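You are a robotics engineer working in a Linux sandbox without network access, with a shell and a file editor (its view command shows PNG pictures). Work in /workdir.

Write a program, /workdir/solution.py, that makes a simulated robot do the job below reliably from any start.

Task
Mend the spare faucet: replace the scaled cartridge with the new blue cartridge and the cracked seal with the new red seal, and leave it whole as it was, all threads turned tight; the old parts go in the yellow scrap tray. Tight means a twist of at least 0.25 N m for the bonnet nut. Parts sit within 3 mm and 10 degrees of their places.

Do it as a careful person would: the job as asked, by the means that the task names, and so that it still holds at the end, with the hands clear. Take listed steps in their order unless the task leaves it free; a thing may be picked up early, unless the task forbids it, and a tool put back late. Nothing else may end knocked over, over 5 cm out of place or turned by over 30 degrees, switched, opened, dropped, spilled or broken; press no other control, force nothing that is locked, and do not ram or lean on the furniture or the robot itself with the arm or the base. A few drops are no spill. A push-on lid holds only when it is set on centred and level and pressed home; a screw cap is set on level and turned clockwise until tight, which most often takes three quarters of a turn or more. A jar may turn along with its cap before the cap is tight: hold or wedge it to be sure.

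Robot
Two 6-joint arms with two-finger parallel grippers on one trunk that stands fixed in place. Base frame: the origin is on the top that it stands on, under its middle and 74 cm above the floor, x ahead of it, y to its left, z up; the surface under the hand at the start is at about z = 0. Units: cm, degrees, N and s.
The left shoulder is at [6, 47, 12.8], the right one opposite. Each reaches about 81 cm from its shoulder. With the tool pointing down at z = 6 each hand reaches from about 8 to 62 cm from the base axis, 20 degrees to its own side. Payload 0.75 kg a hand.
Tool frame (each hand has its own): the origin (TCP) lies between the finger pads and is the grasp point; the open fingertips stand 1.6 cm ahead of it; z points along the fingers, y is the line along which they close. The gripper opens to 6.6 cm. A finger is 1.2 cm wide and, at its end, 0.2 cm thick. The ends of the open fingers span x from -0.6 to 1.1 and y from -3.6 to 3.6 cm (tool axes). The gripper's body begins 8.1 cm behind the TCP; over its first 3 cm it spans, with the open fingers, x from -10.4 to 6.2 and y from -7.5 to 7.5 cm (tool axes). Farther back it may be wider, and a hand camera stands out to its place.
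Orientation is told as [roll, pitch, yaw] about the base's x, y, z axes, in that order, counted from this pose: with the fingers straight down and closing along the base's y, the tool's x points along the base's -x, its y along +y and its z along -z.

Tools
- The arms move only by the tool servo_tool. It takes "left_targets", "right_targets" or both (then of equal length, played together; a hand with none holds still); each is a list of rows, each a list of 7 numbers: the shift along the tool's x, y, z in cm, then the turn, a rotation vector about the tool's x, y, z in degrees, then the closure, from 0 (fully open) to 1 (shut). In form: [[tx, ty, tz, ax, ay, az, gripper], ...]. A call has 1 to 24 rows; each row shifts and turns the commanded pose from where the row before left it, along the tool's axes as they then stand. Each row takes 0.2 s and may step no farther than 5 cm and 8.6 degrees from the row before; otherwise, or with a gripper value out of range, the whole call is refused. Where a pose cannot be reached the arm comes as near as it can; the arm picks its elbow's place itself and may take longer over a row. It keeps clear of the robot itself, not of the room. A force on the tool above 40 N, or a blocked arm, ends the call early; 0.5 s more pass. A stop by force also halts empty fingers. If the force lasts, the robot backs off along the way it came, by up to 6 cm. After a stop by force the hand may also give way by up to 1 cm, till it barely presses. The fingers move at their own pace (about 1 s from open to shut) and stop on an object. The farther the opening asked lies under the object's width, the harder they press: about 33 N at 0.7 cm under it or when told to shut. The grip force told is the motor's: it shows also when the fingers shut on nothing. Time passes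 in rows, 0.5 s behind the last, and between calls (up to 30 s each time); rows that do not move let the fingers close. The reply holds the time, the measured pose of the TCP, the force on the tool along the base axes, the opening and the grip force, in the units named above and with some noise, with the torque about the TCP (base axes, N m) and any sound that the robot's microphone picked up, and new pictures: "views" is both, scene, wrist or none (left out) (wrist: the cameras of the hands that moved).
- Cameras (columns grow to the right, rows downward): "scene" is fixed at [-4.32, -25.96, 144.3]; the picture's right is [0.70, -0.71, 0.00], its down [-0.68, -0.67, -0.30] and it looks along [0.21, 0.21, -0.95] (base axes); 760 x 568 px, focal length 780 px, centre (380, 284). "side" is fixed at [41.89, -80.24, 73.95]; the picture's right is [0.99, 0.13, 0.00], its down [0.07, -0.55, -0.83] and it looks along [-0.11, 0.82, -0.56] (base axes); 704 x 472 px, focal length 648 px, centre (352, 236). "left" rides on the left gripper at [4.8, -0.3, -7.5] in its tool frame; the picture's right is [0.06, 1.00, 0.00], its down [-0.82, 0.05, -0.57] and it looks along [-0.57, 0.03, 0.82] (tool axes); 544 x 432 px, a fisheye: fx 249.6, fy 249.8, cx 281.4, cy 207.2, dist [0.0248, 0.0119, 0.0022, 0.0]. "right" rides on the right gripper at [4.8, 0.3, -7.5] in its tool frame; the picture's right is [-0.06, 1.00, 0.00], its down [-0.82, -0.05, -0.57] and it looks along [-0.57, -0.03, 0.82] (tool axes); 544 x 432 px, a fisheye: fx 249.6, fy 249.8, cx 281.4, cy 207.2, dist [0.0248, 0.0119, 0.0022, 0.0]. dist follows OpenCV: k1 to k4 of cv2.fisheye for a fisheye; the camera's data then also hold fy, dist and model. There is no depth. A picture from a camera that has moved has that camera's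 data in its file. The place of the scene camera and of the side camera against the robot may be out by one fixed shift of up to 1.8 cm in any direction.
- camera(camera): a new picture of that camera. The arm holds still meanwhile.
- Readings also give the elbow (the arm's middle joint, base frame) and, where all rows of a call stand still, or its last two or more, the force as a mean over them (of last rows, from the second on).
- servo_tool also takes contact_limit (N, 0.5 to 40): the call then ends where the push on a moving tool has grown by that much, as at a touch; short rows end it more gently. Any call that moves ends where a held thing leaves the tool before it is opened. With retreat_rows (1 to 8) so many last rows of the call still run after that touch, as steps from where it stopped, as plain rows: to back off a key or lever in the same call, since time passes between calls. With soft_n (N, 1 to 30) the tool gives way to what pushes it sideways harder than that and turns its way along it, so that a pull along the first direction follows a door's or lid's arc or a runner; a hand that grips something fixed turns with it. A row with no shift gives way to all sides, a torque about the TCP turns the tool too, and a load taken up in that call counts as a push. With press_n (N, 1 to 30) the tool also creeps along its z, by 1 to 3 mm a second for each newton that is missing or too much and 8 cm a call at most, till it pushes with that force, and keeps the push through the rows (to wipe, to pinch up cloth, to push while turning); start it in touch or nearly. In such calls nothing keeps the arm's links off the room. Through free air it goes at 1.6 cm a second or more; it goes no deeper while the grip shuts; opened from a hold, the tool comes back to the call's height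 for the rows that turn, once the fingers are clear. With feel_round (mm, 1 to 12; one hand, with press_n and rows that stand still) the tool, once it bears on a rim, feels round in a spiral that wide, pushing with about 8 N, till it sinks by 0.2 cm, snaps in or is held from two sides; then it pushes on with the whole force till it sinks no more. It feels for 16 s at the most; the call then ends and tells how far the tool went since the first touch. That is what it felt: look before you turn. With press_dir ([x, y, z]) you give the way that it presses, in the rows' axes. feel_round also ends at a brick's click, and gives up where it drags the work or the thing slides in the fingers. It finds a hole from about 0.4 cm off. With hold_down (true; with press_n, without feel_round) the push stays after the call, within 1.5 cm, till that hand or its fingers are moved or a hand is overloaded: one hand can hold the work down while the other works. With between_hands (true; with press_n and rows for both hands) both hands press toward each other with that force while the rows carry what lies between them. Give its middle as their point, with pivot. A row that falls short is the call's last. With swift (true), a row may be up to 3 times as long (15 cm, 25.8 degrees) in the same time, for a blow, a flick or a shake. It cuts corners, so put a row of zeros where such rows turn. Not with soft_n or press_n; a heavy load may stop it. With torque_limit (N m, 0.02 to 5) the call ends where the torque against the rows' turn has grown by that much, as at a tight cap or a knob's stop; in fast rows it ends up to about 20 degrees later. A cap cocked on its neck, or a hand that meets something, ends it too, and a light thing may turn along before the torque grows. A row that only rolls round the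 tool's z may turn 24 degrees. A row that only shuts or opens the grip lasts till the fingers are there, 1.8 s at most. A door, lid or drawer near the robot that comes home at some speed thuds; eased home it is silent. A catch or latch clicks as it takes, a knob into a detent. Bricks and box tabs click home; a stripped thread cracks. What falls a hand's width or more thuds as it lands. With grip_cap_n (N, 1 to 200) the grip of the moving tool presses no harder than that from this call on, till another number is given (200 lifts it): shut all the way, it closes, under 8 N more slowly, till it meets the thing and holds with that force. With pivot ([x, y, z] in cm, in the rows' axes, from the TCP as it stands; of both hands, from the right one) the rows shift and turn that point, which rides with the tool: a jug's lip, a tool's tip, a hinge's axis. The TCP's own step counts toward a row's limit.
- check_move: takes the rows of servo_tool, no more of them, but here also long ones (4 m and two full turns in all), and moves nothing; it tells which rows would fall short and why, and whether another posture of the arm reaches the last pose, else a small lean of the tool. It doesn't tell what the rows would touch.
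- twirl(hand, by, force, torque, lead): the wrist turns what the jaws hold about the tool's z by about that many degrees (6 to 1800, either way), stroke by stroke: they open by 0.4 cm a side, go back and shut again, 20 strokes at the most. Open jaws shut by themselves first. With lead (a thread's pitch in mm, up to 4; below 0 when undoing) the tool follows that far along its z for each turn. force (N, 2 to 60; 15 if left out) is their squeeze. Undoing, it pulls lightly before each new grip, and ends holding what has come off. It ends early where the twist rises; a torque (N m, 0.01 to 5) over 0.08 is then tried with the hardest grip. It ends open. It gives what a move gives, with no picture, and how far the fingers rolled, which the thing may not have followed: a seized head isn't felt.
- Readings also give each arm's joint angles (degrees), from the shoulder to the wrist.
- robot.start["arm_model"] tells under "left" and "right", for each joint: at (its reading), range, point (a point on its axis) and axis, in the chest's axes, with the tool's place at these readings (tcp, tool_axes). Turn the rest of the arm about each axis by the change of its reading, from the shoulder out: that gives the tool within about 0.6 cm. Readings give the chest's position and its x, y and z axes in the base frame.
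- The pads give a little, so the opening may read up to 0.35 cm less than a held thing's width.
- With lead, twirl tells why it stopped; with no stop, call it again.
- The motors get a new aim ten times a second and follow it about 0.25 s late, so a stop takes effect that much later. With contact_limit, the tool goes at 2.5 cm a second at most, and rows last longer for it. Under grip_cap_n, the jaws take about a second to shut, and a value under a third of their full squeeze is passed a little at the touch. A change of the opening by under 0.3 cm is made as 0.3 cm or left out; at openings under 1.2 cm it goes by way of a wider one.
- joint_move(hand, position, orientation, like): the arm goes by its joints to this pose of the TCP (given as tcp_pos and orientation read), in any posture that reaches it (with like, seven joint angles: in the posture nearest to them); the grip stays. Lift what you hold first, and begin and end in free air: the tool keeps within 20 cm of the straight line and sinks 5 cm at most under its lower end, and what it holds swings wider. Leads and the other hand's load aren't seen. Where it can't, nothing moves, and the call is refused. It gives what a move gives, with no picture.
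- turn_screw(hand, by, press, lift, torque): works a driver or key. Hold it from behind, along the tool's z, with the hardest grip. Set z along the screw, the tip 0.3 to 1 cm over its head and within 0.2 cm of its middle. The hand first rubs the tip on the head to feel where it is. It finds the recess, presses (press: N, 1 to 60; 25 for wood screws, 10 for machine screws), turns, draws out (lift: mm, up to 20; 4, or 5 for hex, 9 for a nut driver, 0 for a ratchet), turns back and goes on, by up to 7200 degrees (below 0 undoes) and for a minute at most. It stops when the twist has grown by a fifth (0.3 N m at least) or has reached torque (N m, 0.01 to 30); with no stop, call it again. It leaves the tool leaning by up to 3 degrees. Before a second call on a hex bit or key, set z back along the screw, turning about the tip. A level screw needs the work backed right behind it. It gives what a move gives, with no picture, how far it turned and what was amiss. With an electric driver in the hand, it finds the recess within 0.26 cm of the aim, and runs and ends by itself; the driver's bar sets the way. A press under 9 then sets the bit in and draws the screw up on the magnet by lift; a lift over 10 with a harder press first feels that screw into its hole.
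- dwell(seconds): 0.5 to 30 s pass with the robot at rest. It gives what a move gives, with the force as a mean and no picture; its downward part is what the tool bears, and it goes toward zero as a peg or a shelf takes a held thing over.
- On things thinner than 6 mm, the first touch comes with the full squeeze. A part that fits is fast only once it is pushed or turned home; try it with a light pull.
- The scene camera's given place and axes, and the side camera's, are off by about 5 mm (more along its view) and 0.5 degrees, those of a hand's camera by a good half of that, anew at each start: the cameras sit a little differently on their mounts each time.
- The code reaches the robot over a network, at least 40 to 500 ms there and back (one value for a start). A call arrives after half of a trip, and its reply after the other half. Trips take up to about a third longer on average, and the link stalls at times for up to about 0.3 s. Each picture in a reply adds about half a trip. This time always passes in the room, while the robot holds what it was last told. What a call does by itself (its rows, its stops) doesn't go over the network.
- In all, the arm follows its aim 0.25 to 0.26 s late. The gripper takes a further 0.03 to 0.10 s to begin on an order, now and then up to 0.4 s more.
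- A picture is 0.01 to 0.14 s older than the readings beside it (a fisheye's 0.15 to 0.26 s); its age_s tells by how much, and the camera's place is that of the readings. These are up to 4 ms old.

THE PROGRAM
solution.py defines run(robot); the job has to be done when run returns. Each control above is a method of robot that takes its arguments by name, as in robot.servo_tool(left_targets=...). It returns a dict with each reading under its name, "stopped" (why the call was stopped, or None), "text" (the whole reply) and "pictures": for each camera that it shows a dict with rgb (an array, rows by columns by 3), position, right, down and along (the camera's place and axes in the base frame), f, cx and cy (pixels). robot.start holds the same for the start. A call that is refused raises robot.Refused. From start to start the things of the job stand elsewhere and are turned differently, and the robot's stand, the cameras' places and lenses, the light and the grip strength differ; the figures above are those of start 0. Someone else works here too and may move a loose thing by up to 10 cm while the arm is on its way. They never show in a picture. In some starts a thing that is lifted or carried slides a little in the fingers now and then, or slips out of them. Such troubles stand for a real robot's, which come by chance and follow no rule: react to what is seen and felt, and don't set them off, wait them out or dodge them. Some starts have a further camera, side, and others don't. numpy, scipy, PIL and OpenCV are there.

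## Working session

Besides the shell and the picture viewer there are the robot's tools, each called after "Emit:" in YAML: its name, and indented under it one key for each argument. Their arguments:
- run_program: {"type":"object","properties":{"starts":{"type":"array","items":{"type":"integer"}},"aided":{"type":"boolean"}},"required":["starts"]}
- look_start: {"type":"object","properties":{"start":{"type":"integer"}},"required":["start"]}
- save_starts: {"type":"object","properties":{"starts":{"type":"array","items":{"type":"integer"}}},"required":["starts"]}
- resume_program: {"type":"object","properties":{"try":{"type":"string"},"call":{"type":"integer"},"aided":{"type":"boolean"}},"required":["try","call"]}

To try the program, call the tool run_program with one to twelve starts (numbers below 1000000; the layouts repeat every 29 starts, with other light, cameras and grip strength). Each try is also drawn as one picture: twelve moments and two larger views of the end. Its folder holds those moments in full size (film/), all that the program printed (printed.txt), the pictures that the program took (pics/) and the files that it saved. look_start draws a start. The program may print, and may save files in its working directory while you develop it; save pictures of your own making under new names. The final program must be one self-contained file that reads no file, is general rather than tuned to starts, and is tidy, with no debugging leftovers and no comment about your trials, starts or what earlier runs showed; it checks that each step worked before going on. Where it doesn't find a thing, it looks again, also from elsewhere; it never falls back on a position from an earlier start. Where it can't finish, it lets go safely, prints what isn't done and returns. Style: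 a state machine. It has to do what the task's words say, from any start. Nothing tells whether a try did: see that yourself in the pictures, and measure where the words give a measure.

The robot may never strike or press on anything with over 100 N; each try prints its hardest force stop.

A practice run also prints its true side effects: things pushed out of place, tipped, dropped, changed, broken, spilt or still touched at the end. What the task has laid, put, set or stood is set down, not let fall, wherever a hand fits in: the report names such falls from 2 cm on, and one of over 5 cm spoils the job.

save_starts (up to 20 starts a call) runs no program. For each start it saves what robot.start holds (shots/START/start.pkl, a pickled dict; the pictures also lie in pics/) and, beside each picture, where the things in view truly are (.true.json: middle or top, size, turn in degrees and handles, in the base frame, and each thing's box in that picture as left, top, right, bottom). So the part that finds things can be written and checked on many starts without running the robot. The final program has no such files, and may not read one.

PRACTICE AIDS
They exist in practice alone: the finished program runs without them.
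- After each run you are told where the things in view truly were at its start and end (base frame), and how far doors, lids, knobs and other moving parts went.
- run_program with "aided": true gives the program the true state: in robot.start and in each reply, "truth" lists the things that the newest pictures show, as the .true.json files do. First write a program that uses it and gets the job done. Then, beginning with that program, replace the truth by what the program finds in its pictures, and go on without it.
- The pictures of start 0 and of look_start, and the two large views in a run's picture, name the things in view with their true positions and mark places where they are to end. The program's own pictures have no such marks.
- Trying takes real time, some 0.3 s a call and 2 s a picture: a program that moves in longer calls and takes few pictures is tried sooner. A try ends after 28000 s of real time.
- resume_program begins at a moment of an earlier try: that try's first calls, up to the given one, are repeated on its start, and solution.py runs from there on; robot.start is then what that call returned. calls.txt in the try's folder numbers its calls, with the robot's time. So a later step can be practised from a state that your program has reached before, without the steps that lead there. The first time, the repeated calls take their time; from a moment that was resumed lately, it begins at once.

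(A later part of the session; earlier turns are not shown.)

```bash
cd /workdir; cat src/e_bench.py
```

```text
# ---------------------------------------------------------------- what is known about the things

PEGS = vec([-4, 24, 1.7], [-4, -24, 1.7])
TRAY_INSIDE = (-4.5, 4.5, -6.0, 6.0, 0.4)
PAD = vec(0.3, 0, 0.8)
TIP = FINGER[1] * [1, 0, 1]


def blueness(red, green, blue):
    return (blue - np.maximum(red, 0.5 * (red + green))) / (blue + 30)


def redness(red, green, blue):
    return (red - green - np.abs(green - blue)) / (red + 30)


def inside(box, X, margin=0.0):
    return (np.minimum(X[..., 0] - box[0], box[1] - X[..., 0]) > margin) & (np.minimum(X[..., 1] - box[2], box[3] - X[..., 1]) > margin)


def on_peg(p):
    return level_length(PEGS - p).min() < 1.2


class Part:
    """A thing of the job. `where` is "faucet", "hand", "loose" or None while it is not found, and `pose` counts
    from the faucet, the tool or the work frame accordingly. The point `pad` of the tool takes it `hold` above its
    foot, where it is `width` wide. It must be centred over the faucet from the height `entry` down, has gone in
    when its foot is under `sunk`, and is home at `seat`. While it is held, `up` is that direction of its own which
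    is to point up when it is set down, and `detour` tells that it has to be, to be taken anew by a grasp in `wanted`.
    `fell` tells that it left the hand without being set down, and `beyond` names a hand that did not get at it."""

    def __init__(self, name, solid, width=0.0, hold=0.0, seat=0.0, sunk=0.0, entry=0.0, symmetry=0, new=False):
        self.name, self.solid, self.width, self.hold = name, solid, width, hold
        self.seat, self.sunk, self.entry, self.symmetry, self.new = seat, sunk, entry, symmetry, new
        self.pad, self.squeeze = (vec(0.45, 0, 1.3), 10) if solid is SEAL else (PAD, 200)
        self.tint = {SEAL: redness, CARTRIDGE: blueness}.get(solid)
        self.points = solid.edges[np.unique(np.round(solid.edges[:, :3] / 0.8), axis=0, return_index=True)[1], :3]
        self.height = solid.edges[:, 2].max()
        self.middle = UP * min(self.height / 2, 2.0)
        self.opening = min(2 * level_length(solid.edges[:, :3][solid.edges[:, 2] < 1]).max() + 1.4, FULL_OPEN)
        self.where, self.pose = (None, None) if new or not seat else ("faucet", upright(z=seat))
        self.up, self.detour, self.wanted, self.fell, self.beyond, self.misfits = UP, False, [], False, None, 0

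    def bulk(self, carrier=upright()):
        return Solid(bulk=self.solid.bulk).moved(carrier @ self.pose)

    def standing(self, up):
        """Its pose on the ground over the origin with this direction of its own pointing up."""
        R = rot_y(-np.degrees(np.arccos(up[2]))) @ rot_z(-bearing(up))
        return Pose(vec(*-(R @ self.middle)[:2], -(self.solid.edges[:, :3] @ R[2]).min()), R)

    def stance(self, up):
        """How it is set down when about this direction is to point up."""
        return self.standing(unit(up * [1, 1, 0]) if abs(up[2]) < 0.7 else np.sign(up[2]) * UP)

    def stances(self):
        """Upright, on its side and upside down, as far as it can rest so."""
        count = {NUT: 3, DOME: 3, CARTRIDGE: 2, SEAL: 2}.get(self.solid, 1)
        return [self.standing(up) for up in (UP, vec(1, 0, 0), -UP)[:count]]

    def fallen(self):
        return self.where == "loose" and self.pose.tilt > 45

    def grasp(self, heading, lean):
        """A tool pose in the part's own frame."""
        R = attitude(heading, lean)
        return Pose(UP * self.hold - R @ self.pad, R)

    def grip(self, grasp=upright()):
        """The point at which the jaws take it and how wide it is there: a lying cartridge by its body."""
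        return (UP * 2.3, 3.05) if self.solid is CARTRIDGE and self.fallen() else (UP * self.hold, self.width)

    def headings(self):
        """The tool's headings that suit the loose part as it rests now."""
        if 45 < self.pose.tilt < 135:
            return bearing(self.pose.R[:, 2]) + vec(0, 180)
        return self.pose.yaw + np.arange(0, 360, self.symmetry or 15)

    def level_grasp(self, point, heading, lean):
        R = attitude(heading, lean)
        return self.pose.inverse() @ Pose(self.pose.place(point) - R @ self.pad, R)

    def level_grasps(self, leans=(15, 0, -15, 30, -30)):
        """Grasps with level jaws by which it may be moved."""
        return [self.level_grasp(self.grip()[0], heading, lean) for lean in leans for heading in self.headings()]

    def righting_grasps(self):
        """The grasps from which a quarter turn about the jaws' line brings a fallen part nearer to upright."""
        return [grasp for grasp in self.level_grasps((52, -38)) if grasp.R[2, 2] < 0 or self.pose.tilt > 135]


class Lever(Part):
    """It rests on its hub and on the end of its handle. A fallen one is taken by that end and reared up aslant,
    so that it topples a quarter turn nearer to upright when it is let go."""
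    RESTS = unit(vec([0.19, 0, 1], [0.03, 0, -1], [0.09, 1, 0], [0.09, -1, 0]))
    END = vec(-6.3, 0, 1.85)

    def stance(self, up):
        by_end = self.pose.inverse().p[0] < self.END[0] / 2
        return self.standing(unit(np.abs(self.pose.R[1]) - [1, 0, 0]) if by_end else self.RESTS[(self.RESTS @ up).argmax()])

    def stances(self):
        return [self.standing(up) for up in self.RESTS]

    def grip(self, grasp=upright()):
        on_side = 45 < self.pose.tilt < 135
        if grasp.p[0] < self.END[0] / 2:
            return self.END, 0.7 if on_side else 1.6
        return UP * self.hold, 2.5 if on_side else self.width

    def headings(self):
        return bearing(self.pose.R[:, 0]) + vec(0, 180)

    def righting_grasps(self):
        ahead, back = self.headings()
        return [self.level_grasp(self.END, *way) for lean in (45, 37, 29) for way in ((ahead, lean), (back, -lean))]


class Bench:
    """Keeps the places of the faucet and the parts, and finds them in views."""

    def __init__(self):
        self.faucet, self.nudge, self.lost, self.snags = upright(), np.zeros(3), False, []
        self.lever = Lever("lever", LEVER, 2.8, 1.3, 14.6, 15.3, 15.95, symmetry=360)
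        self.dome = Part("dome", DOME, 5.2, 2.5, 9.9, 10.6, 13.0)
        self.nut = Part("bonnet nut", NUT, 4.4, 1.45, 10.3, 11.15, 11.4)
        self.old_seal = Part("cracked seal", SEAL, 2.9, 0.2, 12.27)
        self.old_cartridge = Part("scaled cartridge", CARTRIDGE, 0.9, 6.6, 8.45, symmetry=90)
        self.cartridge = Part("new cartridge", CARTRIDGE, 0.9, 6.6, 8.45, 8.85, 11.3, symmetry=90, new=True)
        self.seal = Part("new seal", SEAL, 2.9, 0.2, 12.27, 12.6, 13.4, new=True)
        self.tray = Part("tray", TRAY, symmetry=180)
        self.parts = [self.lever, self.dome, self.nut, self.old_seal, self.old_cartridge, self.cartridge, self.seal, self.tray]

    def at(self, where, but=None):
        return [part for part in self.parts if part.where == where and part is not but]

    def axis(self):
        """The faucet's pose as the last close view showed it."""
        return self.faucet.plus(self.nudge)

    def pose_of(self, part):
        return self.axis() @ part.pose if part.where == "faucet" else part.pose

    def column(self):
        return sum((part.solid.moved(part.pose) for part in self.at("faucet")), BODY)

    def top(self):
        return self.column().edges[:, 2].max()

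    def loose_bulk(self, but=None):
        return sum((part.bulk() for part in self.at("loose", but) if part is not self.tray), Solid())

    def faucet_bulk(self, but=None):
        body = Solid(bulk=BODY.bulk + [lambda X: (np.abs(X - [-1.5, 0, 2.2]) < [8.4, 7.4, 1.4]).all(-1)])
        return sum((part.bulk(self.axis()) for part in self.at("faucet", but)), body.moved(self.axis()))

    def obstacles(self, but=None):
        """Points on everything that stands up from the board."""
        pegs = [peg + self.seal.points for peg in PEGS if not (but and but.where == "loose" and level_length(peg - but.pose.p) < 1.2)]
        points = [self.faucet.place(np.vstack([BODY.edges[::29, :3], SLAB_RIM[0][::2]])), *pegs, *self.snags]
        return np.vstack(points + [self.pose_of(part).place(part.points) for part in self.at("faucet", but) + self.at("loose", but)])

    def in_tray(self, p, margin=0.0):
        return self.tray.pose is not None and inside(TRAY_INSIDE, self.tray.pose.local(p), margin)

    def scrapped(self, part):
        return part.where == "loose" and self.in_tray(part.pose.place(part.middle), 0.8)

    def ground(self, p, part=None):
        """The height of what a part would stand on here."""
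        if part is not self.tray and inside(SLAB, self.faucet.local(p)):
            return SLAB[4]
        if part is not self.tray and self.in_tray(p):
            return self.tray.pose.p[2] + TRAY_INSIDE[4]
        if part and part.solid is SEAL and on_peg(p):
            return PEGS[0, 2]
        return BOARD[4] * inside(BOARD, p)

    def side_spots(self, sign):
        """Places on one side of the faucet: on the board, and on the table in front of it."""
        spots = grid(np.arange(-9, 13.1, 1.5), sign * np.arange(10, 27.1, 1.4), [BOARD[4]])
        spots = [p for p in spots if not self.in_tray(p, -1) and not inside(SLAB, self.faucet.local(p))]
        return spots + list(grid([-16, -19], sign * np.arange(10, 29, 3), [0]))

    def tray_spots(self):
        return list(self.tray.pose.place(grid(np.arange(-2, 2.1, 1.0), np.arange(-3.5, 3.6, 1.0), [TRAY_INSIDE[4]])))

    # ---- sighting things that are about where they were

    def sight_faucet(self, view, cover=Solid()):
        """Tells whether the faucet shows where the landmarks put it."""
        pose, share = fit_solid(view, self.column(), self.faucet, doubt_of([0.15, 0.15, 0.12], [0.1, 0.1, 0.4]), cover)
        shift, slab_seen = pose.p - self.faucet.p, view.marks[1:].sum() > 20
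        dbg("  faucet %.2f" % share, self.faucet.p[:2], "%.1f" % self.faucet.yaw, "shift", shift, truth_faucet())  # DEV
        if share > 0.33:
            self.nudge = shift * (0.5 if slab_seen else 1.0)
        self.lost = share < 0.2 and not slab_seen
        return not self.lost

    def sight_loose(self, view, part, slack=0.5):
        cover = self.loose_bulk(part) + self.faucet_bulk()
        turn = vec(0.3, 0.3, 4.0) if part.pose.tilt < 5 else vec(1.5, 1.5, 4.0)
        pose, share = fit_solid(view, part.solid, part.pose, doubt_of([slack, slack, 0.2], turn), cover)
        dbg("  loose", part.name, "%.2f" % share, pose.p, "%.0f/%.0f" % (pose.yaw, pose.tilt), "moved", pose.p - part.pose.p, truth_part(part))  # DEV
        if share > 0.33:
            part.pose = pose
        return share > 0.33

    def sight_held(self, view, arm):
        """Renews a held part's pose, which may have slid or turned between the pads; tells whether it shows."""
        part, view = arm.held, view.posed(arm.mount)
        cover = Solid(bulk=self.faucet_bulk().bulk).moved(arm.pose().inverse())

        def tried(turn, slack):
            pivot = Pose(part.pad, rot_y(turn)) @ upright(*-part.pad)
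            doubt = doubt_of([0.12, 0.05, 0.12], [0.8, 2.0, 1.0], (pivot @ part.pose).p - part.pad)
            return fit_solid(view, part.solid, pivot @ part.pose, doubt * slack, cover)

        pose, share = tried(0, 1)
        for enough, turns in ((0.5, [0]), (0.35, range(-120, 121, 15))):
            if share < enough:
                fits = {turn: tried(turn, [4, 1, 4, 1, 5, 2]) for turn in turns}
                slid = fits[max(fits, key=lambda turn: fits[turn][1] - 0.001 * abs(turn))]
                pose, share = slid if slid[1] > max(share + 0.08, 0.8 * enough) else (pose, share)
        dbg("  held", part.name, "%.2f" % share, (arm.pose() @ pose).p, "tilt %.1f" % (arm.pose() @ pose).tilt, "slid", pose.p - part.pose.p, truth_part(part))  # DEV
        if share > 0.28:
            part.pose = pose
        return share > 0.28

    def sight_lug(self, view, pose):
        """Seen from the side, how clearly the lug of a cartridge in this pose shows."""
        cover = self.faucet_bulk() + Solid(bulk=CARTRIDGE.bulk).moved(pose)
        score = scan_solid(view, LUG, pose, doubt_of([0.02] * 3, [0.1, 0.1, 1.5]), cover, 200)[1]
        dbg("  lug %.2f yaw %.0f" % (score, pose.yaw), truth_part(self.cartridge))  # DEV
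        return score

    def sight_seal(self, view, seal):
        """Tells whether a seal lies round the cartridge's collar: the new one is red, the old one greyer than the collar."""
        axis = self.axis().p

        def ring(radius, z, span=90):
            turns = bearing(view.pose.p - axis) + np.arange(-span, span + 1, 6)
            return view.project(np.array([axis + rot_z(turn) @ vec(radius, 0, z) for turn in turns]))

        if seal.new:
            rings = np.vstack([ring(1.27, z, 180) for z in (12.6, 13.1, 13.6)])
            dbg("  seal red", np.percentile(redness(*sample(view.soft, rings).T), [50, 75, 85, 95]), truth_part(seal))  # DEV
            return np.percentile(redness(*sample(view.soft, rings).T), 85) > 0.15
        return np.percentile(sample(view.warmth, ring(1.27, 12.6)), 25) < np.median(sample(view.warmth, ring(0.76, 13.38))) - 0.02

    def gauge(self, view, part, low, high, cover=Solid(), slack=1.0):
        """The height of a part's foot on the faucet's axis, and how well it shows there."""
        axis, cover = self.axis(), cover + self.faucet_bulk(part)
        doubt = doubt_of([0.06 * slack, 0.06 * slack, 0.2], [slack, slack, 1.5 * slack])
        fits = [fit_solid(view, part.solid, axis @ upright(z=z), doubt, cover) for z in np.arange(low, high + 0.3, 0.6)]
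        pose, share = max(fits, key=lambda fit: fit[1])
        dbg("  gauge", part.name, "%.2f" % share, axis.local(pose.p), "tilt %.1f" % pose.tilt, truth_part(part))  # DEV
        return axis.local(pose.p)[2], share

    # ---- searching

    def tinted_spots(self, views, part):
        """Where small patches of the part's colour show in the views, the clearest first."""
        xs, ys, window = np.arange(-32, 22, 0.4), np.arange(-72, 34, 0.4), np.ones((13, 13), np.uint8)
        cells, total = grid(xs, ys, [2.3]).reshape(len(xs), len(ys), 3), 0
        for view in views:
            tint = np.maximum(part.tint(*cv2.split(view.soft)) - 0.03, 0) * view.clear
            strength = sample(tint, view.project(cells))
            total = total + cv2.GaussianBlur(strength, (0, 0), 3.0) - 3 * cv2.GaussianBlur(strength, (0, 0), 12.0)
        peaks = (total == cv2.dilate(total, window)) & (total > 0.008) & inside((-32, BOARD[1] + 1, -48, 14), cells)
        dbg("  spots", part.name, np.sort(total[peaks])[::-1][:4], cells[peaks][np.argsort(-total[peaks])[:1]], truth_part(part))  # DEV
        return list(cells[peaks][np.argsort(-total[peaks])[:3]])

    def grounded(self, view, part, pose):
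        """The pose, slid along the line of sight till the part rests on what is under it."""
        middle = pose.place(part.middle)
        rise = self.ground(middle, part) - pose.place(part.solid.edges[:, :3])[:, 2].min()
        return pose.plus((view.pose.p - middle) * rise / (view.pose.p - middle)[2])

    def right_colour(self, view, part, pose):
        """Tells a new part from its old twin, and the grey parts from the edges of wood and tray."""
        colours = sample(view.soft, view.project(pose.place(part.points * [0.84, 0.84, 1]))).T
        if part in (self.old_seal, self.lever) and np.percentile(np.ptp(colours, axis=0) / (colours.max(0) + 30), 20) > 0.42:
            return False
        if part.tint is None:
            return True
        level = np.percentile(part.tint(*colours), 75)
        return level > 0.03 if part.new else level < 0.15

    def search(self, view, part, centre, radius):
        """Tries the part all round a place, in each stance; returns the best pose and the share of its edges seen there,
        lessened where little of it is in view, and for the grey seal, which any shadow or edge may mimic."""
        cover, fits = self.loose_bulk(part) + self.faucet_bulk(), [(upright(*centre), 0.0)]
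        spots = np.vstack([centre + grid(*[np.arange(-12, 12.1, 2.0)] * 2, [0]), PEGS])
        spots = [vec(p[0], p[1], self.ground(p, part)) for p in spots if level_length(p - centre) <= radius]

        def free(pose):
            points = pose.place(part.points)
            astride = np.any(self.in_tray(points, 0.4)) and not np.all(self.in_tray(points, -0.8))
            return not astride and not any(test(points).any() for test in cover.bulk)

        for stance in part.stances():
            lying = 45 < stance.tilt < 135
            if lying and max(share for _, share in fits) > 0.55:
                continue
            poses = [upright(*p, yaw) @ stance for p in spots for yaw in range(0, 360 if lying else part.symmetry or 1, 15)]
            doubt = doubt_of([0.9, 0.9, 0.2], [0.3, 0.3, 6.0])
            scans = [scan_solid(view, part.solid, pose, doubt, cover, 400) for pose in poses if free(pose)]
            best = [pose for pose, _ in sorted(scans, key=lambda scan: -scan[1]) if free(pose) and self.right_colour(view, part, pose)][:6]
            doubt = doubt_of([0.3, 0.3, 0.2], [0.3, 0.3, 5.0])
            for pose in best:
                pose, share = fit_solid(view, part.solid, self.grounded(view, part, pose), doubt, cover)
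                shown = len(seen_edges(view, part.solid, pose, cover)[0]) / len(part.solid.outline(pose.local(view.pose.p)))
                fits.append((pose, share * min(shown / 0.6, 1) - 0.08 * (1 + lying) * (part is self.old_seal)))
            dbg("  SEARCH", part.name, radius, round(stance.tilt), *["%.2f %s %.0f" % (s, p.p, p.yaw) for p, s in sorted(fits[-len(best):], key=lambda f: -f[1])[:2]], truth_part(part))  # DEV
        return max(fits, key=lambda fit: fit[1])

    def search_faucet(self, view):
        faucet, quality = find_slab(view, self.faucet)
        dbg("  SLAB search", faucet.p, faucet.yaw, quality)  # DEV
        if quality > 0.35 and view.marks[1:].sum() < 20:
            self.faucet = faucet
        self.nudge, self.lost = np.zeros(3), False

    def search_tray(self, view):
        """Looks for the tray by its colour and where it last was; tells whether it shows."""
        tray, (pose, quality) = self.tray, find_tray(view)
        guesses = [pose, pose @ upright(yaw=90)] * int(quality > 0.3) + ([tray.pose] if tray.pose else [])
        doubt, cover = doubt_of([0.8, 0.8, 0.1], [0.3, 0.3, 5.0]), self.loose_bulk() + self.faucet_bulk()
        fits = [fit_solid(view, TRAY, guess.at_height(self.ground(guess.p, tray)), doubt, cover) for guess in guesses]
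        dbg("  TRAY %.2f" % quality, *["%.2f %s %.0f" % (s, p.p, p.yaw) for p, s in fits], truth_part(tray))  # DEV
        pose, share = max(fits, key=lambda fit: fit[1], default=(None, 0.0))
        if share > 0.42:
            tray.where, tray.pose = "loose", pose
        return share > 0.42
```

```bash
cd /workdir; cat src/g_job.py; cat dev_drop.py; cat dev_head.py dev_tail.py
```

```text
# ---------------------------------------------------------------- the job as a state machine

OPPOSITE = {"left": "right", "right": "left"}


class Job:
    """Each state is a method that returns the next one's name, or raises Trouble and is entered again."""
    STEPS = {"survey": "find the faucet", "lever_off": "take the lever off", "dome_off": "take the dome off",
             "undo_nut": "undo the bonnet nut", "nut_off": "take the nut off", "scrap_seal": "scrap the cracked seal",
             "scrap_cartridge": "scrap the scaled cartridge", "fit_cartridge": "fit the new cartridge",
             "fit_seal": "fit the new seal", "nut_on": "put the nut on", "tighten_nut": "tighten the nut",
             "dome_on": "put the dome on", "lever_on": "put the lever on", "check": "check the work"}

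    def __init__(self, robot):
        self.robot, self.bench, self.hands, self.visits = robot, Bench(), {}, Counter()

    def use(self, side=None):
        """The hand on that side, or else the one nearer to the faucet; the other one withdraws."""
        left, right = (level_length(self.bench.faucet.p - self.hands[s].shoulder()) for s in ("left", "right"))
        side = side or ("right" if right < left - 4 else "left")
        self.hands[OPPOSITE[side]].rest()
        return self.hands[side]

    def locate(self, hand, part):
        """Finds a part that is lost. What the hand does not find or get at, the other one sets down midway between them."""
        other, bench = self.hands[OPPOSITE[hand.side]], self.bench
        if part.beyond == hand.side or other.held is part:
            self.use(other.side)
            if part.where is None:
                other.find(part)
            if part.where == "loose":
                other.take(part, other.choose_grasp(part, part.level_grasps()))
                other.raise_by(3.0)
            if part.where == "hand":
                other.put([p for p in bench.side_spots(1) + bench.side_spots(-1) if abs(other.frame.place(p)[1]) < 12])
            self.use(hand.side)
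        if part.where is None:
            hand.find(part)

    def survey(self):
        bench, pictures = self.bench, self.robot.start["pictures"]
        if self.visits["survey"] > 1:
            pictures = {name: self.robot.camera(camera=name)["pictures"][name] for name in pictures}
        fixed = [View(pictures[name]) for name in ("scene", "side") if name in pictures]
        frame, quality = find_board(fixed[0])
        if quality < 0.5 and len(fixed) > 1:
            frame, quality = find_board(fixed[1])
        dbg("board", frame.p, frame.yaw, quality)  # DEV
        self.hands = self.hands or {side: Hand(self.robot, side, frame, bench) for side in ("left", "right")}
        if quality < 0.4:
            for hand in self.hands.values():
                hand.frame = upright(30)
                hand.rest()
            raise Trouble("the board with the faucet is not to be found")
        views = [view.posed(frame.inverse() @ view.pose) for view in fixed]
        for side, hand in self.hands.items():
            hand.frame = frame
            views.append(hand.look(pictures[side]))
        bench.search_tray(views[-2]) or bench.search_tray(views[0])
        for part in (bench.cartridge, bench.seal):
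            part.pose = next((upright(*p) for p in bench.tinted_spots(views, part)), None)
        hand = self.use()
        if hand.side == "left":
            hand.find_tray()
        else:
            hand.find(bench.cartridge)
        return "lever_off"

    # ---- taking it apart

    def park(self, hand, part):
        """Takes a part off the faucet, or up from where it has fallen, and stands it on the board."""
        self.locate(hand, part)
        if part.where == "faucet":
            hand.take_off(part)
        if part.fallen():
            self.fetch(hand, part)
        if part.where == "hand":
            hand.put(self.bench.side_spots(hand.sign))

    def lever_off(self):
        self.park(self.use(), self.bench.lever)
        return "dome_off"

    def dome_off(self):
        self.park(self.use(), self.bench.dome)
        return "undo_nut"

    def undo_nut(self):
        hand = self.use()
        hand.enter_nut()
        try:
            for _ in range(6 if self.visits["nut_off"] == 0 else 2):
                hand.regrip_nut(-165)
                hand.roll(165)
        finally:
            hand.leave_nut()
        return "nut_off"

    def nut_off(self):
        hand, nut = self.use(), self.bench.nut
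        if nut.where == "faucet":
            hand.take(nut, hand.working_grasps(nut)[0])
            tool, before = hand.pose(), hand.carried().p[2]
            hand.raise_by(1.1, step=0.25)
            if hand.carried().p[2] < before + 0.4:
                hand.sink(tool)
                hand.release("faucet")
                return "undo_nut"
            hand.pull_off()
        self.park(hand, nut)
        return "scrap_seal"

    def scrap(self, hand, part):
        """Sees to it that a part which is off the faucet ends in the tray. One that fell there is set down anew."""
        self.locate(hand, part)
        if part.where == "loose" and (part.fell or not self.bench.scrapped(part)):
            grasp, part.fell = hand.choose_grasp(part, part.level_grasps()), False
            if grasp or not self.bench.scrapped(part):
                hand.take(part, grasp)
                hand.raise_by(3.0)
        if part.where == "hand":
            hand.find_tray()
            hand.put(self.bench.tray_spots())
        if part.where is None:
            hand.find(part)
        if not self.bench.scrapped(part):
            raise Trouble("the %s is not seen in the tray" % part.name)

    def scrap_seal(self):
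        hand, part = self.use("left"), self.bench.old_seal
        self.locate(hand, part)
        if part.where == "faucet":
            hand.peel(part, self.bench.old_cartridge)
        self.scrap(hand, part)
        return "scrap_cartridge"

    def scrap_cartridge(self):
        hand, part = self.use("left"), self.bench.old_cartridge
        self.locate(hand, part)
        if part.where == "faucet":
            hand.take_off(part)
        self.scrap(hand, part)
        return "fit_cartridge"

    # ---- building it up

    def fetch(self, hand, part):
        """Lifts a loose part by a working grasp. Till one can be made, it is set down anew: turned up by a quarter
        if it has fallen over, or else where the hand gets at it. So is one that has twice failed to go on."""
        grasps = hand.working_grasps(part)
        if hand.held is part and not part.detour:
            part.misfits += 1
            part.detour, part.wanted = part.misfits % 2 == 0, grasps[::len(grasps) // 6 + 1]
        for _ in range(6):
            if hand.held is part and part.detour:
                hand.put(self.bench.side_spots(hand.sign))
                if not part.wanted:
                    part.where = None
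            self.locate(hand, part)
            if part.where != "loose":
                return
            fallen = part.fallen()
            if part.solid is CARTRIDGE and not fallen:
                hand.find_lug(part)
            wanted = part.righting_grasps() if fallen else grasps
            grasp = hand.choose_grasp(part, wanted)
            if grasp is None:
                hand.take(part, hand.choose_grasp(part, part.level_grasps()))
                part.detour, part.wanted = True, wanted[::len(wanted) // 6 + 1]
            else:
                hand.take(part, grasp)
                if fallen:
                    part.detour, part.up = True, unit(part.up * (part.up @ grasp.R[:, 2]) - grasp.R[:, 2])
            hand.raise_by(9.0 if fallen and part.solid is LEVER else 3.0)
        raise Trouble("the %s cannot be got into the hand as it is needed" % part.name)

    def refit(self, hand, part):
        """Brings a part onto the faucet and lets it go there."""
        self.fetch(hand, part)
        if part.where == "faucet" and part.pose.p[2] > part.sunk:
            hand.take_off(part)
        if part.where == "hand":
            hand.fit()

    def fit_cartridge(self):
        hand, part = self.use("right"), self.bench.cartridge
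        self.refit(hand, part)
        if 0.25 < hand.proud(part) < 1.0:
            hand.tamp(part, 0, 15)
            hand.proud(part)
        if part.pose.p[2] > part.seat + 0.25:
            raise Trouble("the new cartridge is not home")
        part.pose = upright(z=part.seat)
        return "fit_seal"

    def fit_seal(self):
        hand, bench, part = self.use("right"), self.bench, self.bench.seal
        self.fetch(hand, part)
        if part.where == "hand":
            hand.slip_over()
        part.pose = upright(z=part.seat)
        if not bench.sight_seal(hand.over_faucet(), part):
            part.where, part.pose = None, bench.pose_of(part)
            raise Trouble("the new seal is not seen round the cartridge")
        return "nut_on"

    def nut_on(self):
        self.refit(self.use(), self.bench.nut)
        return "tighten_nut"

    def tighten_nut(self):
        hand, nut = self.use(), self.bench.nut
        hand.enter_nut()
        try:
            for stroke in range(16):
                foot = hand.regrip_nut(105)
                if stroke % 4 == 3 and foot > nut.seat + 0.55:
                    hand.press(8)
                if hand.roll(-105, rows=24, torque_limit=0.3):
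                    continue
                note("stop", hand)  # DEV
                if foot > nut.seat + 0.35:
                    hand.roll(165)
                    continue
                hand.regrip_nut(0)
                if not hand.roll(-16, rows=11, torque_limit=0.33):
                    note("tight", hand)  # DEV
                    nut.pose = upright(z=nut.seat)
                    return "dome_on"
                note("not tight", hand)  # DEV
        finally:
            hand.leave_nut()
        raise Trouble("the nut does not get tight")

    def snap_on(self, hand, part, opening):
        """Fits a part and presses it till it snaps."""
        if part.where != "faucet":
            hand.heard = ""
        self.refit(hand, part)
        for force in (28, 30, 30, None):
            proud = hand.proud(part)
            if proud < 0.25 and ("snap" in hand.heard or force is None):
                part.pose = upright(z=part.seat)
                return
            if force is None or part.seat + proud > part.sunk:
                raise Trouble("the %s does not snap home" % part.name)
            hand.tamp(part, opening, force)

    def dome_on(self):
        self.snap_on(self.use(), self.bench.dome, 2.9)
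        return "lever_on"

    def lever_on(self):
        self.snap_on(self.use(), self.bench.lever, 1.3)
        return "check"

    def check(self):
        hand, bench = self.use("left"), self.bench
        for part in (bench.old_seal, bench.old_cartridge):
            if part.where == "loose":
                view = hand.overlook(part.pose.p, 14)
                if not bench.sight_loose(view, part):
                    part.where = None
                if not bench.sight_loose(view, bench.tray):
                    hand.find_tray()
            self.scrap(hand, part)
        hand.rest()
        return "done"

    # ---- after trouble

    def recover(self):
        for hand in self.hands.values():
            if hand.held is None and hand.closure > 0.99:
                hand.grip(min(max(hand.width, hand.held_width) + 1.4, FULL_OPEN))
        if self.bench.lost:
            hand = next((hand for hand in self.hands.values() if hand.held), None) or self.use()
            self.bench.search_faucet(hand.overlook(self.bench.faucet.p, 28))

    def give_up(self, state):
        """Sets down what the hands hold, on a free spot or else right below, and withdraws them."""
        for hand in self.hands.values():
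            for step in (lambda: hand.held and hand.put(self.bench.side_spots(hand.sign)),
                         lambda: hand.held and hand.sink(hand.pose().at_height(2), 2.5),
                         lambda: hand.held and hand.release("loose"), hand.rest):
                try:
                    step()
                except (Trouble, self.robot.Refused) as trouble:
                    print("while letting go:", trouble)
        names = list(self.STEPS)
        print("Not done:", "; ".join(self.STEPS[name] for name in names[names.index(state):]))


def run(robot):
    job, state = Job(robot), "survey"
    while state != "done":
        job.visits[state] += 1
        if job.visits[state] > 7:
            return job.give_up(state)
        try:
            entered(job, state)  # DEV
            job.recover()
            state = getattr(job, state)()
        except (Trouble, robot.Refused) as trouble:
            print("%s: %s" % (job.STEPS[state], trouble))
            dbg("TROUBLE", state, trouble)  # DEV
    print("The faucet is mended.")
def entered(job, state):
    dbg("######", state, job.visits[state], "t", max([h.reply["t"] for h in job.hands.values()], default=0), "#%d" % NCALL[0])
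    LOG.append(("note", "state " + state))
def attempt(job, name, action):
    for visit in range(1, 8):
        job.visits[name] += 1
        try:
            entered(job, name); job.recover(); action()
            return visit
        except (Trouble, job.robot.Refused) as trouble:
            dbg("TROUBLE", name, trouble)
    return 0
def let_fall(job, hand, part, rng):
    for _ in range(50):
        spot = vec(rng.uniform(-9, 6), hand.sign * rng.uniform(12, 23), rng.uniform(9, 19) + 5 * (part.solid is CARTRIDGE))
        way = rot_z(hand.sign * 90 + rng.uniform(-60, 60))[:, 0] * rng.choice([-1, 1])
        goal = Pose(spot, rot(np.radians(rng.uniform(-15, 15)) * unit(way)) @ attitude(hand.outward(spot) + rng.uniform(-40, 40), rng.uniform(0, 45)))
        if all(hand.reaches(goal.plus(s * way), 8) and clearance(goal.plus(s * way), 6.6, job.bench.obstacles()) > 2 for s in (-3, 3)): break
    hand.travel(goal.plus(-3 * way))
    part.pose, part.where, hand.held = goal @ part.pose, None, None
    hand.closure = 0.0
    hand.move(goal.plus(3 * way), step=rng.uniform(1.2, 3))
    hand.send(hand.still(5)); learn(logged_picture(hand, job.robot.camera(camera="scene")))
    dbg("FELL", part.name, "from", part.pose.p, truth_part(part))
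def run(robot):
    learn(robot.start)
    job = Job(robot); b = job.bench; rng = np.random.RandomState(START + SALT); out = []
    def now(): return max(h.reply["t"] for h in job.hands.values())
    def cycle(side, part, count, get, back):
        if not attempt(job, "get " + part.name.split()[-1], lambda: get(job.use(side))): return out.append("NOGET " + part.name)
        for k in range(count):
            if now() > LIMIT: break
            hand = job.use(side); t = now()
            if hand.held is not part:
                def again():
                    job.locate(hand, part); hand.take(part, hand.choose_grasp(part, part.level_grasps())); hand.raise_by(3.0)
                if not attempt(job, "again", again): return out.append("NOAGAIN")
            let_fall(job, hand, part, rng); fell = truth_part(part).split()[-1:]
            visits = attempt(job, "recover", lambda: back(job.use(side)))
            out.append("%s %s: %d (%.0fs)" % (part.name, fell, visits, now() - t)); dbg("RESULT", out[-1], truth_part(part))
            if not visits: break
        for hand in job.hands.values():
            if hand.held: attempt(job, "putback", lambda: hand.put(b.side_spots(hand.sign)))
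    def state(name): return attempt(job, name, getattr(job, name))
    def off(part): return lambda hand: (job.locate(hand, part), hand.take_off(part) if part.where == "faucet" else job.fetch(hand, part))
    def fetch(part): return lambda hand: job.fetch(hand, part)
    def scrap(part): return lambda hand: job.scrap(hand, part)
    try:
        state("survey")
        plan = PLANS[START]
        if "cartridge" in plan: cycle("right", b.cartridge, plan["cartridge"], fetch(b.cartridge), fetch(b.cartridge))
        if "seal" in plan: cycle("right", b.seal, plan["seal"], fetch(b.seal), fetch(b.seal))
        if "lever" in plan: cycle(None, b.lever, plan["lever"], off(b.lever), fetch(b.lever))
        if "dome" in plan: cycle(None, b.dome, plan["dome"], off(b.dome), fetch(b.dome))
        if "nut" in plan:
            state("undo_nut"); state("nut_off")
            cycle(None, b.nut, plan["nut"], fetch(b.nut), fetch(b.nut))
        if "old" in plan:
            cycle("left", b.old_seal, plan["old"], lambda hand: (job.locate(hand, b.old_seal), hand.peel(b.old_seal, b.old_cartridge)), scrap(b.old_seal))
            cycle("left", b.old_cartridge, plan["old"], off(b.old_cartridge), scrap(b.old_cartridge))
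    except Exception:
        dbg(traceback.format_exc()); print(traceback.format_exc()[-200:])
    print(" | ".join(out))
    dump(robot)
SALT, LIMIT = 0, 520
PLANS = {0: dict(lever=3, dome=2), 2: dict(lever=3, dome=2), 7: dict(lever=3, dome=2), 13: dict(lever=2, dome=3), 3: dict(lever=1, dome=4),
         5: dict(cartridge=2, seal=3), 6: dict(cartridge=2, seal=3), 10: dict(cartridge=1, seal=4),
         11: dict(lever=0, dome=0, nut=4), 23: dict(lever=0, dome=0, nut=4), 14: dict(lever=0, dome=0, nut=0, old=2), 15: dict(lever=0, dome=0, nut=0, old=2), 1: dict(lever=0, dome=0)}
import pickle, time, traceback, sys, os, builtins  # DEV
LOG, DBG, NCALL, TRUE, FRAME = [], [], [0], {}, [np.zeros(3)]  # DEV
np.set_printoptions(precision=2, suppress=True, linewidth=220)  # DEV
START = int(os.getcwd().split("start")[-1].split("_")[0]) if "runs" in os.getcwd() else 0  # DEV
def dbg(*a):  # DEV
    if not DBG: DBG.append(open("dbg.txt", "w") if "runs" in os.getcwd() else sys.stdout)  # DEV
    builtins.print(*a, file=DBG[0], flush=True)  # DEV
def learn(r):  # DEV
    things = [t for t in r.get("truth") or [] if "centre" in t]  # DEV
    if not TRUE and things: FRAME[0] = np.array([*[t for t in things if t["name"] == "faucet dome"][0]["centre"][:2], 0.0])  # DEV
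    for t in TRUE.values(): t["new"] = False  # DEV
    for t in things: TRUE[t["name"]] = dict(t, c=np.array(t["centre"]) - FRAME[0], new=True)  # DEV
def truth_faucet():  # DEV
    b = TRUE.get("spare faucet body")  # DEV
    return "T %s %d" % ((b["c"] + rot_z(b["yaw"] + 90) @ [1.5, 0, 0])[:2], b["yaw"] + 90) if b else ""  # DEV
def truth_part(part):  # DEV
    key = {"new cartridge": "blue cart", "new seal": "red seal"}.get(part.name, part.name)  # DEV
    for n, t in TRUE.items():  # DEV
        if key in n:  # DEV
            p = t["c"] - rot_z(t["yaw"] + 90) @ [0.15 * ("cart" in n) - 3.15 * ("lever" in n), 0, 0]; p[2] = t["foot_top_z"][0]  # DEV
            return "T%s %s %d/%d" % ("" if t["new"] else "(old)", p, wrap(t["yaw"] + 90), t["tilt"])  # DEV
    return ""  # DEV
def logged(arm, rows, options):  # DEV
    r = arm.reply; NCALL[0] += 1  # DEV
    if r.get("pictures"): learn(r)  # DEV
    LOG.append(("call", arm.side, rows, options, {k: v for k, v in r.items() if k != "pictures"}, tuple(arm.pose())))  # DEV
    text = [l[:170] for l in r["text"].split("\n") if ("out of reach" in l or not l.startswith(("left_", "right_", "chest", "t:", "stops so far", "left joints", "right joints")))]  # DEV
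    if text: dbg("   TEXT #%d" % NCALL[0], text)  # DEV
def logged_picture(arm, r):  # DEV
    NCALL[0] += 1; learn(r); return r  # DEV
def logged_look(arm, view, picture):  # DEV
    b = arm.bench  # DEV
    LOG.append(("look", arm.side, picture, dict(n=NCALL[0], t=arm.reply["t"], w=arm.width, camera=tuple(view.pose), mount=tuple(arm.mount), faucet=tuple(b.faucet), marks=view.marks, truth=copy.deepcopy(TRUE), parts={p.name: (p.where, p.pose and tuple(p.pose)) for p in b.parts})))  # DEV
def note(tag, arm):  # DEV
    pose = arm.pose(); r = arm.reply; s = arm.side  # DEV
    dbg("==", tag, "t", r["t"], "#%d" % NCALL[0], s[0], pose.p, "h%d l%d" % (pose.yaw, 180 - pose.tilt), "w", arm.width, "F", r[s + "_wrist_force"], r[s + "_ft_torque"][2])  # DEV
    LOG.append(("note", tag))  # DEV
def dump(robot):  # DEV
    pickle.dump((robot.start, LOG), open("log.pkl", "wb"))  # DEV
def entered(job, state):
    dbg("######", state, job.visits[state], "t", max([h.reply["t"] for h in job.hands.values()], default=0), "#%d" % NCALL[0])
    LOG.append(("note", "state " + state))
_run = run
def run(robot):
    learn(robot.start)
    try:
        _run(robot)
    except Exception:
        dbg(traceback.format_exc()); print(traceback.format_exc()[-200:])
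    dump(robot)
```

```bash
cd /workdir; cat src/b_solids.py; cat calls.py; cat sec.sh; cat lg.py
```

```text
# ---------------------------------------------------------------- solids and their edges

class Solid:
    """A rigid shape. Each row of `edges` is a point, its tangent, the normals of the two faces that meet
    there and 1 for a crease; `bulk` holds tests that tell which points lie inside."""

    def __init__(self, edges=np.zeros((0, 13)), bulk=()):
        self.edges, self.bulk = edges, list(bulk)

    def __add__(self, other):
        return Solid(np.vstack([self.edges, other.edges]), self.bulk + other.bulk)

    def moved(self, pose):
        edges = self.edges.copy()
        edges[:, :12] = (edges[:, :12].reshape(-1, 3) @ pose.R.T).reshape(-1, 12)
        edges[:, :3] += pose.p
        return Solid(edges, [lambda X, test=test: test(pose.local(X)) for test in self.bulk])

    def hides(self, points, eye):
        ray = (eye - points)[:, None]
        X = points[:, None] + np.hstack([unit(ray) * (0.12 * 1.33 ** np.arange(12))[:, None], ray * np.linspace(0.2, 0.8, 10)[:, None]])
        return np.any([np.zeros(len(X), bool)] + [test(X).any(1) for test in self.bulk], 0)

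    def outline(self, eye):
        """The rows of `edges` that show from `eye`."""
        ray = eye - self.edges[:, :3]
        one, other = (ray * self.edges[:, 6:9]).sum(1) > 0, (ray * self.edges[:, 9:12]).sum(1) > 0
        rows = self.edges[(one != other) | (one & (self.edges[:, 12] > 0))]
        return rows[~self.hides(rows[:, :3], eye)]


def turned(*profile, spacing=0.2, bore=0.0):
    """A solid about z, open below to the radius `bore`. The profile runs up the outside and in over the top:
    (radius, height, crease)."""
    r, z, crease = np.array(profile, float).T
    faces = np.vstack([[0, -1], unit(np.c_[np.diff(z), -np.diff(r)])])
    angle = np.arange(48) * np.pi / 24

    def ring(radial, axial, by=0.0):
        return np.c_[radial * np.cos(angle + by), radial * np.sin(angle + by), np.full(48, axial)]

    rows = [np.c_[ring(bore, z[0]), ring(1, 0, np.pi / 2), ring(0, -1), ring(0, -1), np.ones(48)]] if bore else []
    for k in range(len(r) - 1):
        rim = np.c_[ring(r[k], z[k]), ring(1, 0, np.pi / 2), ring(*faces[k]), ring(*faces[k + 1]), np.full(48, crease[k])]
        rows.append(rim[::1 if r[k] > 1.15 else 2])
        count = round((z[k + 1] - z[k]) / spacing) if r[k + 1] > 0 else 0
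        for t in (np.arange(count) + 0.5) / max(count, 1):
            rows.append(np.c_[ring(r[k] + t * (r[k + 1] - r[k]), z[k] + t * (z[k + 1] - z[k])),
                              ring(-faces[k + 1, 1], faces[k + 1, 0]), ring(*faces[k + 1], -np.pi / 48),
                              ring(*faces[k + 1], np.pi / 48), np.zeros(48)])
    top = z.argmax() + 1
    return Solid(np.vstack(rows), [lambda X: level_length(X) < np.interp(X[..., 2], z[:top], r[:top], 0, 0) - 0.04])


def block(x0, x1, y0, y1, z0, z1, spacing=0.2):
    middle, half = vec(x0 + x1, y0 + y1, z0 + z1) / 2, vec(x1 - x0, y1 - y0, z1 - z0) / 2
    axes, rows = np.eye(3), []
    for k in range(3):
        count = max(round(2 * half[k] / spacing), 1)
        for t in (2 * np.arange(count) + 1) / count - 1:
            rows += [[*middle + half * (t * axes[k] + a + b), *axes[k], *a, *b, 1]
                     for a in (axes[k - 1], -axes[k - 1]) for b in (axes[k - 2], -axes[k - 2])]
    return Solid(np.array(rows), [lambda X: (np.abs(X - middle) < half - 0.04).all(-1)])


def tapered(solid, rate):
    """The solid, its width along y changed by this share for each cm along x."""
    def scale(X):
        return 1 + rate * X[..., :1] * [0, 1, 0]

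    edges = np.c_[solid.edges[:, :3] * scale(solid.edges), solid.edges[:, 3:]]
    return Solid(edges, [lambda X, test=test: test(X / np.maximum(scale(X), 0.1)) for test in solid.bulk])


def doubt_of(shift, turn, arm=np.zeros(3)):
    """The square root of a pose's covariance: it may be off by these cm and degrees, and it turns
    about a point from which `arm` leads to its origin."""
    root = np.diag(np.r_[shift, np.radians(turn)])
    root[:3, 3:] = np.cross(root[3:, 3:], arm).T
    return root


def seen_edges(view, solid, pose, cover):
    """The solid's edge points that show in the view, counted from its origin, and their tangents."""
    rows = solid.outline(pose.local(view.pose.p))
    points = pose.place(rows[:, :3])
    clear = (sample(view.clear, view.project(points)) > 0.5) & ~cover.hides(points, view.pose.p)
    return points[clear] - pose.p, rows[clear, 3:6] @ pose.R.T


DRAWS = np.vstack([np.zeros(6), np.random.RandomState(0).randn(3000, 6)])


def scan_solid(view, solid, pose, doubt, cover=Solid(), count=2000):
    """Tries poses within the doubt; returns the one whose edges best run along the picture's, and how well."""
    points, tangents = seen_edges(view, solid, pose, cover)
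    if len(points) < 20:
        return pose, 0.0
    pick = np.linspace(0, len(points) - 1, min(len(points), 140)).astype(int)
    uv, slope = view.slope(pose.p + points[pick])
    along = unit(np.einsum("nij,nj->ni", slope, tangents[pick]))
    across = np.c_[along[:, 1] ** 2 - along[:, 0] ** 2, -2 * along[:, 0] * along[:, 1]]
    slope = np.concatenate([slope, np.cross(points[pick, None], slope)], -1).reshape(-1, 6) @ doubt
    draws = 1.2 * DRAWS[:count]
    for narrow in (0.3, 0.1, 0.0):
        moved = uv + (draws @ slope.T).reshape(len(draws), -1, 2)
        score = np.einsum("knc,nc->k", sample(view.grain, moved), across) / (len(pick) + 10)
        best = np.argsort(0.004 * (draws ** 2).sum(1) - score)[:count // 100]
        draws = (draws[best, None] + narrow * DRAWS[:30]).reshape(-1, 6)
    return pose.changed(doubt @ draws[0]), float(score[best[0]])


def fit_solid(view, solid, pose, doubt, cover=Solid(), start=None):
    """The pose near the given one at which the solid's edges fit best, and the share of them that is seen there."""
    given, prior = pose, np.linalg.inv(doubt @ doubt.T)
    pose = start or scan_solid(view, solid, pose, doubt, cover)[0]
    for reach in (3.5, 2.5, 1.8, 1.5):
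        points, tangents = seen_edges(view, solid, pose, cover)
        if len(points) < 20:
            return given, 0.0
        uv, normal, gain = view.edge_frame(points + pose.p, tangents, np.cross(tangents, view.pose.p - pose.p))
        steps = np.arange(-reach - 1.5, reach + 1.6, 0.5)
        colour = profiles(view.crisp, uv, normal, steps)
        rise = np.linalg.norm(colour[:, 2:] - colour[:, :-2], axis=-1)
        left, here, right = rise[:, :-2], rise[:, 1:-1], rise[:, 2:]
        peaks = (here >= left) * (here > right) * here / (here + 3 * view.noise)
        best = np.arange(len(uv)), (peaks * np.exp(-0.5 * (steps[2:-2] / reach) ** 2)).argmax(1)
        found = steps[2:-2][best[1]] + 0.25 * np.clip((right - left)[best] / ((2 * here - left - right)[best] + 1e-6), -1, 1)
        trust = np.clip(2.5 * peaks[best] - 0.6, 0, 1)
        J, change, step = np.c_[gain, np.cross(points, gain)], pose.change_from(given), np.zeros(6)
        for _ in range(4):
            miss = found - J @ step
            weight = 0.3 * trust / (1 + (miss / (0.6 * reach)) ** 2) ** 2
            step = np.linalg.solve(J.T @ (J * weight[:, None]) + prior, J.T @ (weight * found) - prior @ change)
        pose = pose.changed(step)
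    return pose, float((trust * (np.abs(miss) < 0.8)).sum() / (len(miss) + 10))


# Each shape stands on its origin. The cartridge's lug points along x, the spout and the lever's handle against it.
NUT = turned((2.27, 0, 1), (2.27, 2.7, 1), (1.14, 2.7, 1), (1.14, 0, 0), bore=1.93)
DOME = turned((2.64, 0, 1), (2.64, 3.42, 0), (1.81, 4.21, 0), (1.24, 4.21, 1), (1.24, 0, 0), bore=2.4)
SEAL = turned((1.51, 0, 1), (1.51, 0.4, 1), (1.03, 0.4, 1), (1.03, 0, 0))
LEVER = (turned((1.48, 0, 1), (1.48, 2.1, 0), (1.21, 2.4, 1), (0, 2.4, 0)) + block(-0.45, 0.45, -0.45, 0.45, 0, 0.02)
         + tapered(block(-7.8, -0.9, -1.07, 1.07, 1.54, 2.17), 0.043))
CARTRIDGE = (turned((1.51, 0, 1), (1.51, 3.79, 1), (0, 3.79, 0)) + turned((0.96, 3.79, 1), (0.96, 4.93, 1), (0, 4.93, 0))
             + block(-0.45, 0.45, -0.45, 0.45, 4.93, 7.5, spacing=0.11))
LUG = block(1.4, 1.81, -0.28, 0.28, 2.05, 3.04, spacing=0.1)
BODY = (turned((3.39, 3.7, 1), (3.39, 4.0, 1), (0, 4.0, 0)) + turned((2.64, 4.0, 1), (2.64, 9.89, 1), (0, 9.89, 0))
        + turned((1.86, 9.89, 1), (1.86, 11.27, 1), (1.56, 11.27, 1), (1.56, 0, 0))
        + turned((1.15, 2.0, 0), (1.15, 9.02, 1), (0, 9.02, 0)).moved(Pose(vec(0, 0, 6.56), rot_y(-79.2))))
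TRAY = block(-4.9, 4.9, -6.37, 6.37, 0, 2.5)
from lg import *
def show(run,t0,t1):
    st,log=load(run)
    for e in log:
        if e[0]=="call" and t0<=e[4]["t"]<=t1:
            r=e[4]; rows=np.array(e[2]); s=e[1]
            print("%.1f"%r["t"], s[0], len(rows), rows[:,:3].sum(0), "%.0f"%rows[:,5].sum(), "cl %.2f"%rows[-1,6], {k:v for k,v in e[3].items() if k not in("views","press_dir")}, "q",np.array(r[s+"_joint angles"])[[0,1,3,4,5,6]], e[5][0], "w", r[s+"_width"], r[s+"_wrist_force"], r[s+"_ft_torque"][2], (r["stopped"] or "")[:70])
if __name__=="__main__": show(sys.argv[1],float(sys.argv[2]),float(sys.argv[3]))
sec () 
{ 
    awk -v s="$2" -v n="$3" '/^######/{on=($2==s && (n==0 || $3==n))} on' runs/$1/dbg.txt | grep -v "marks\|check \|mount" | cut -c1-${4:-190}
}
"""loader for the new log format"""
import pickle, numpy as np, sys
np.set_printoptions(precision=2, suppress=True, linewidth=220)
def load(run):
    return pickle.load(open(f"/workdir/runs/{run}/log.pkl","rb"))
def section(log, name, nth=1):
    out, on, k = [], False, 0
    for e in log:
        if e[0]=="note" and e[1].startswith("state "):
            on = False
            if e[1]=="state "+name:
                k += 1; on = (k==nth or nth==0)
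        if on: out.append(e)
    return out
def looks(log):
    state=""
    for e in log:
        if e[0]=="note" and e[1].startswith("state "): state=e[1][6:]
        if e[0]=="look": yield state, e[1], e[2], e[3]
def sheet(items, cols=3, scale=1.0, name="pics/m.png"):
    import cv2
    ims=[]
    for tag,rgb in items:
        im=cv2.resize(np.ascontiguousarray(np.asarray(rgb,np.uint8)[...,::-1]),None,fx=scale,fy=scale,interpolation=cv2.INTER_AREA if scale<1 else cv2.INTER_CUBIC)
        cv2.putText(im,tag,(3,14),0,0.45,(255,0,255),1); ims.append(im)
    while len(ims)%cols: ims.append(np.zeros_like(ims[0]))
    cv2.imwrite("/workdir/"+name,np.vstack([np.hstack(ims[k:k+cols]) for k in range(0,len(ims),cols)]))
def bench_at(info):
    import lib
    b=lib.Bench(); b.faucet=lib.Pose(*info["faucet"])
    for p in b.parts:
        w,pose=info["parts"][p.name]; p.where,p.pose=w,(lib.Pose(*pose) if pose else None)
    return b
def view_at(pic,info):
    import lib
    v=lib.View(pic); v.mask_hand(lib.Pose(*info["mount"]),info["w"]); v.pose=lib.Pose(*info["camera"]); v.marks=info["marks"]; return v
```

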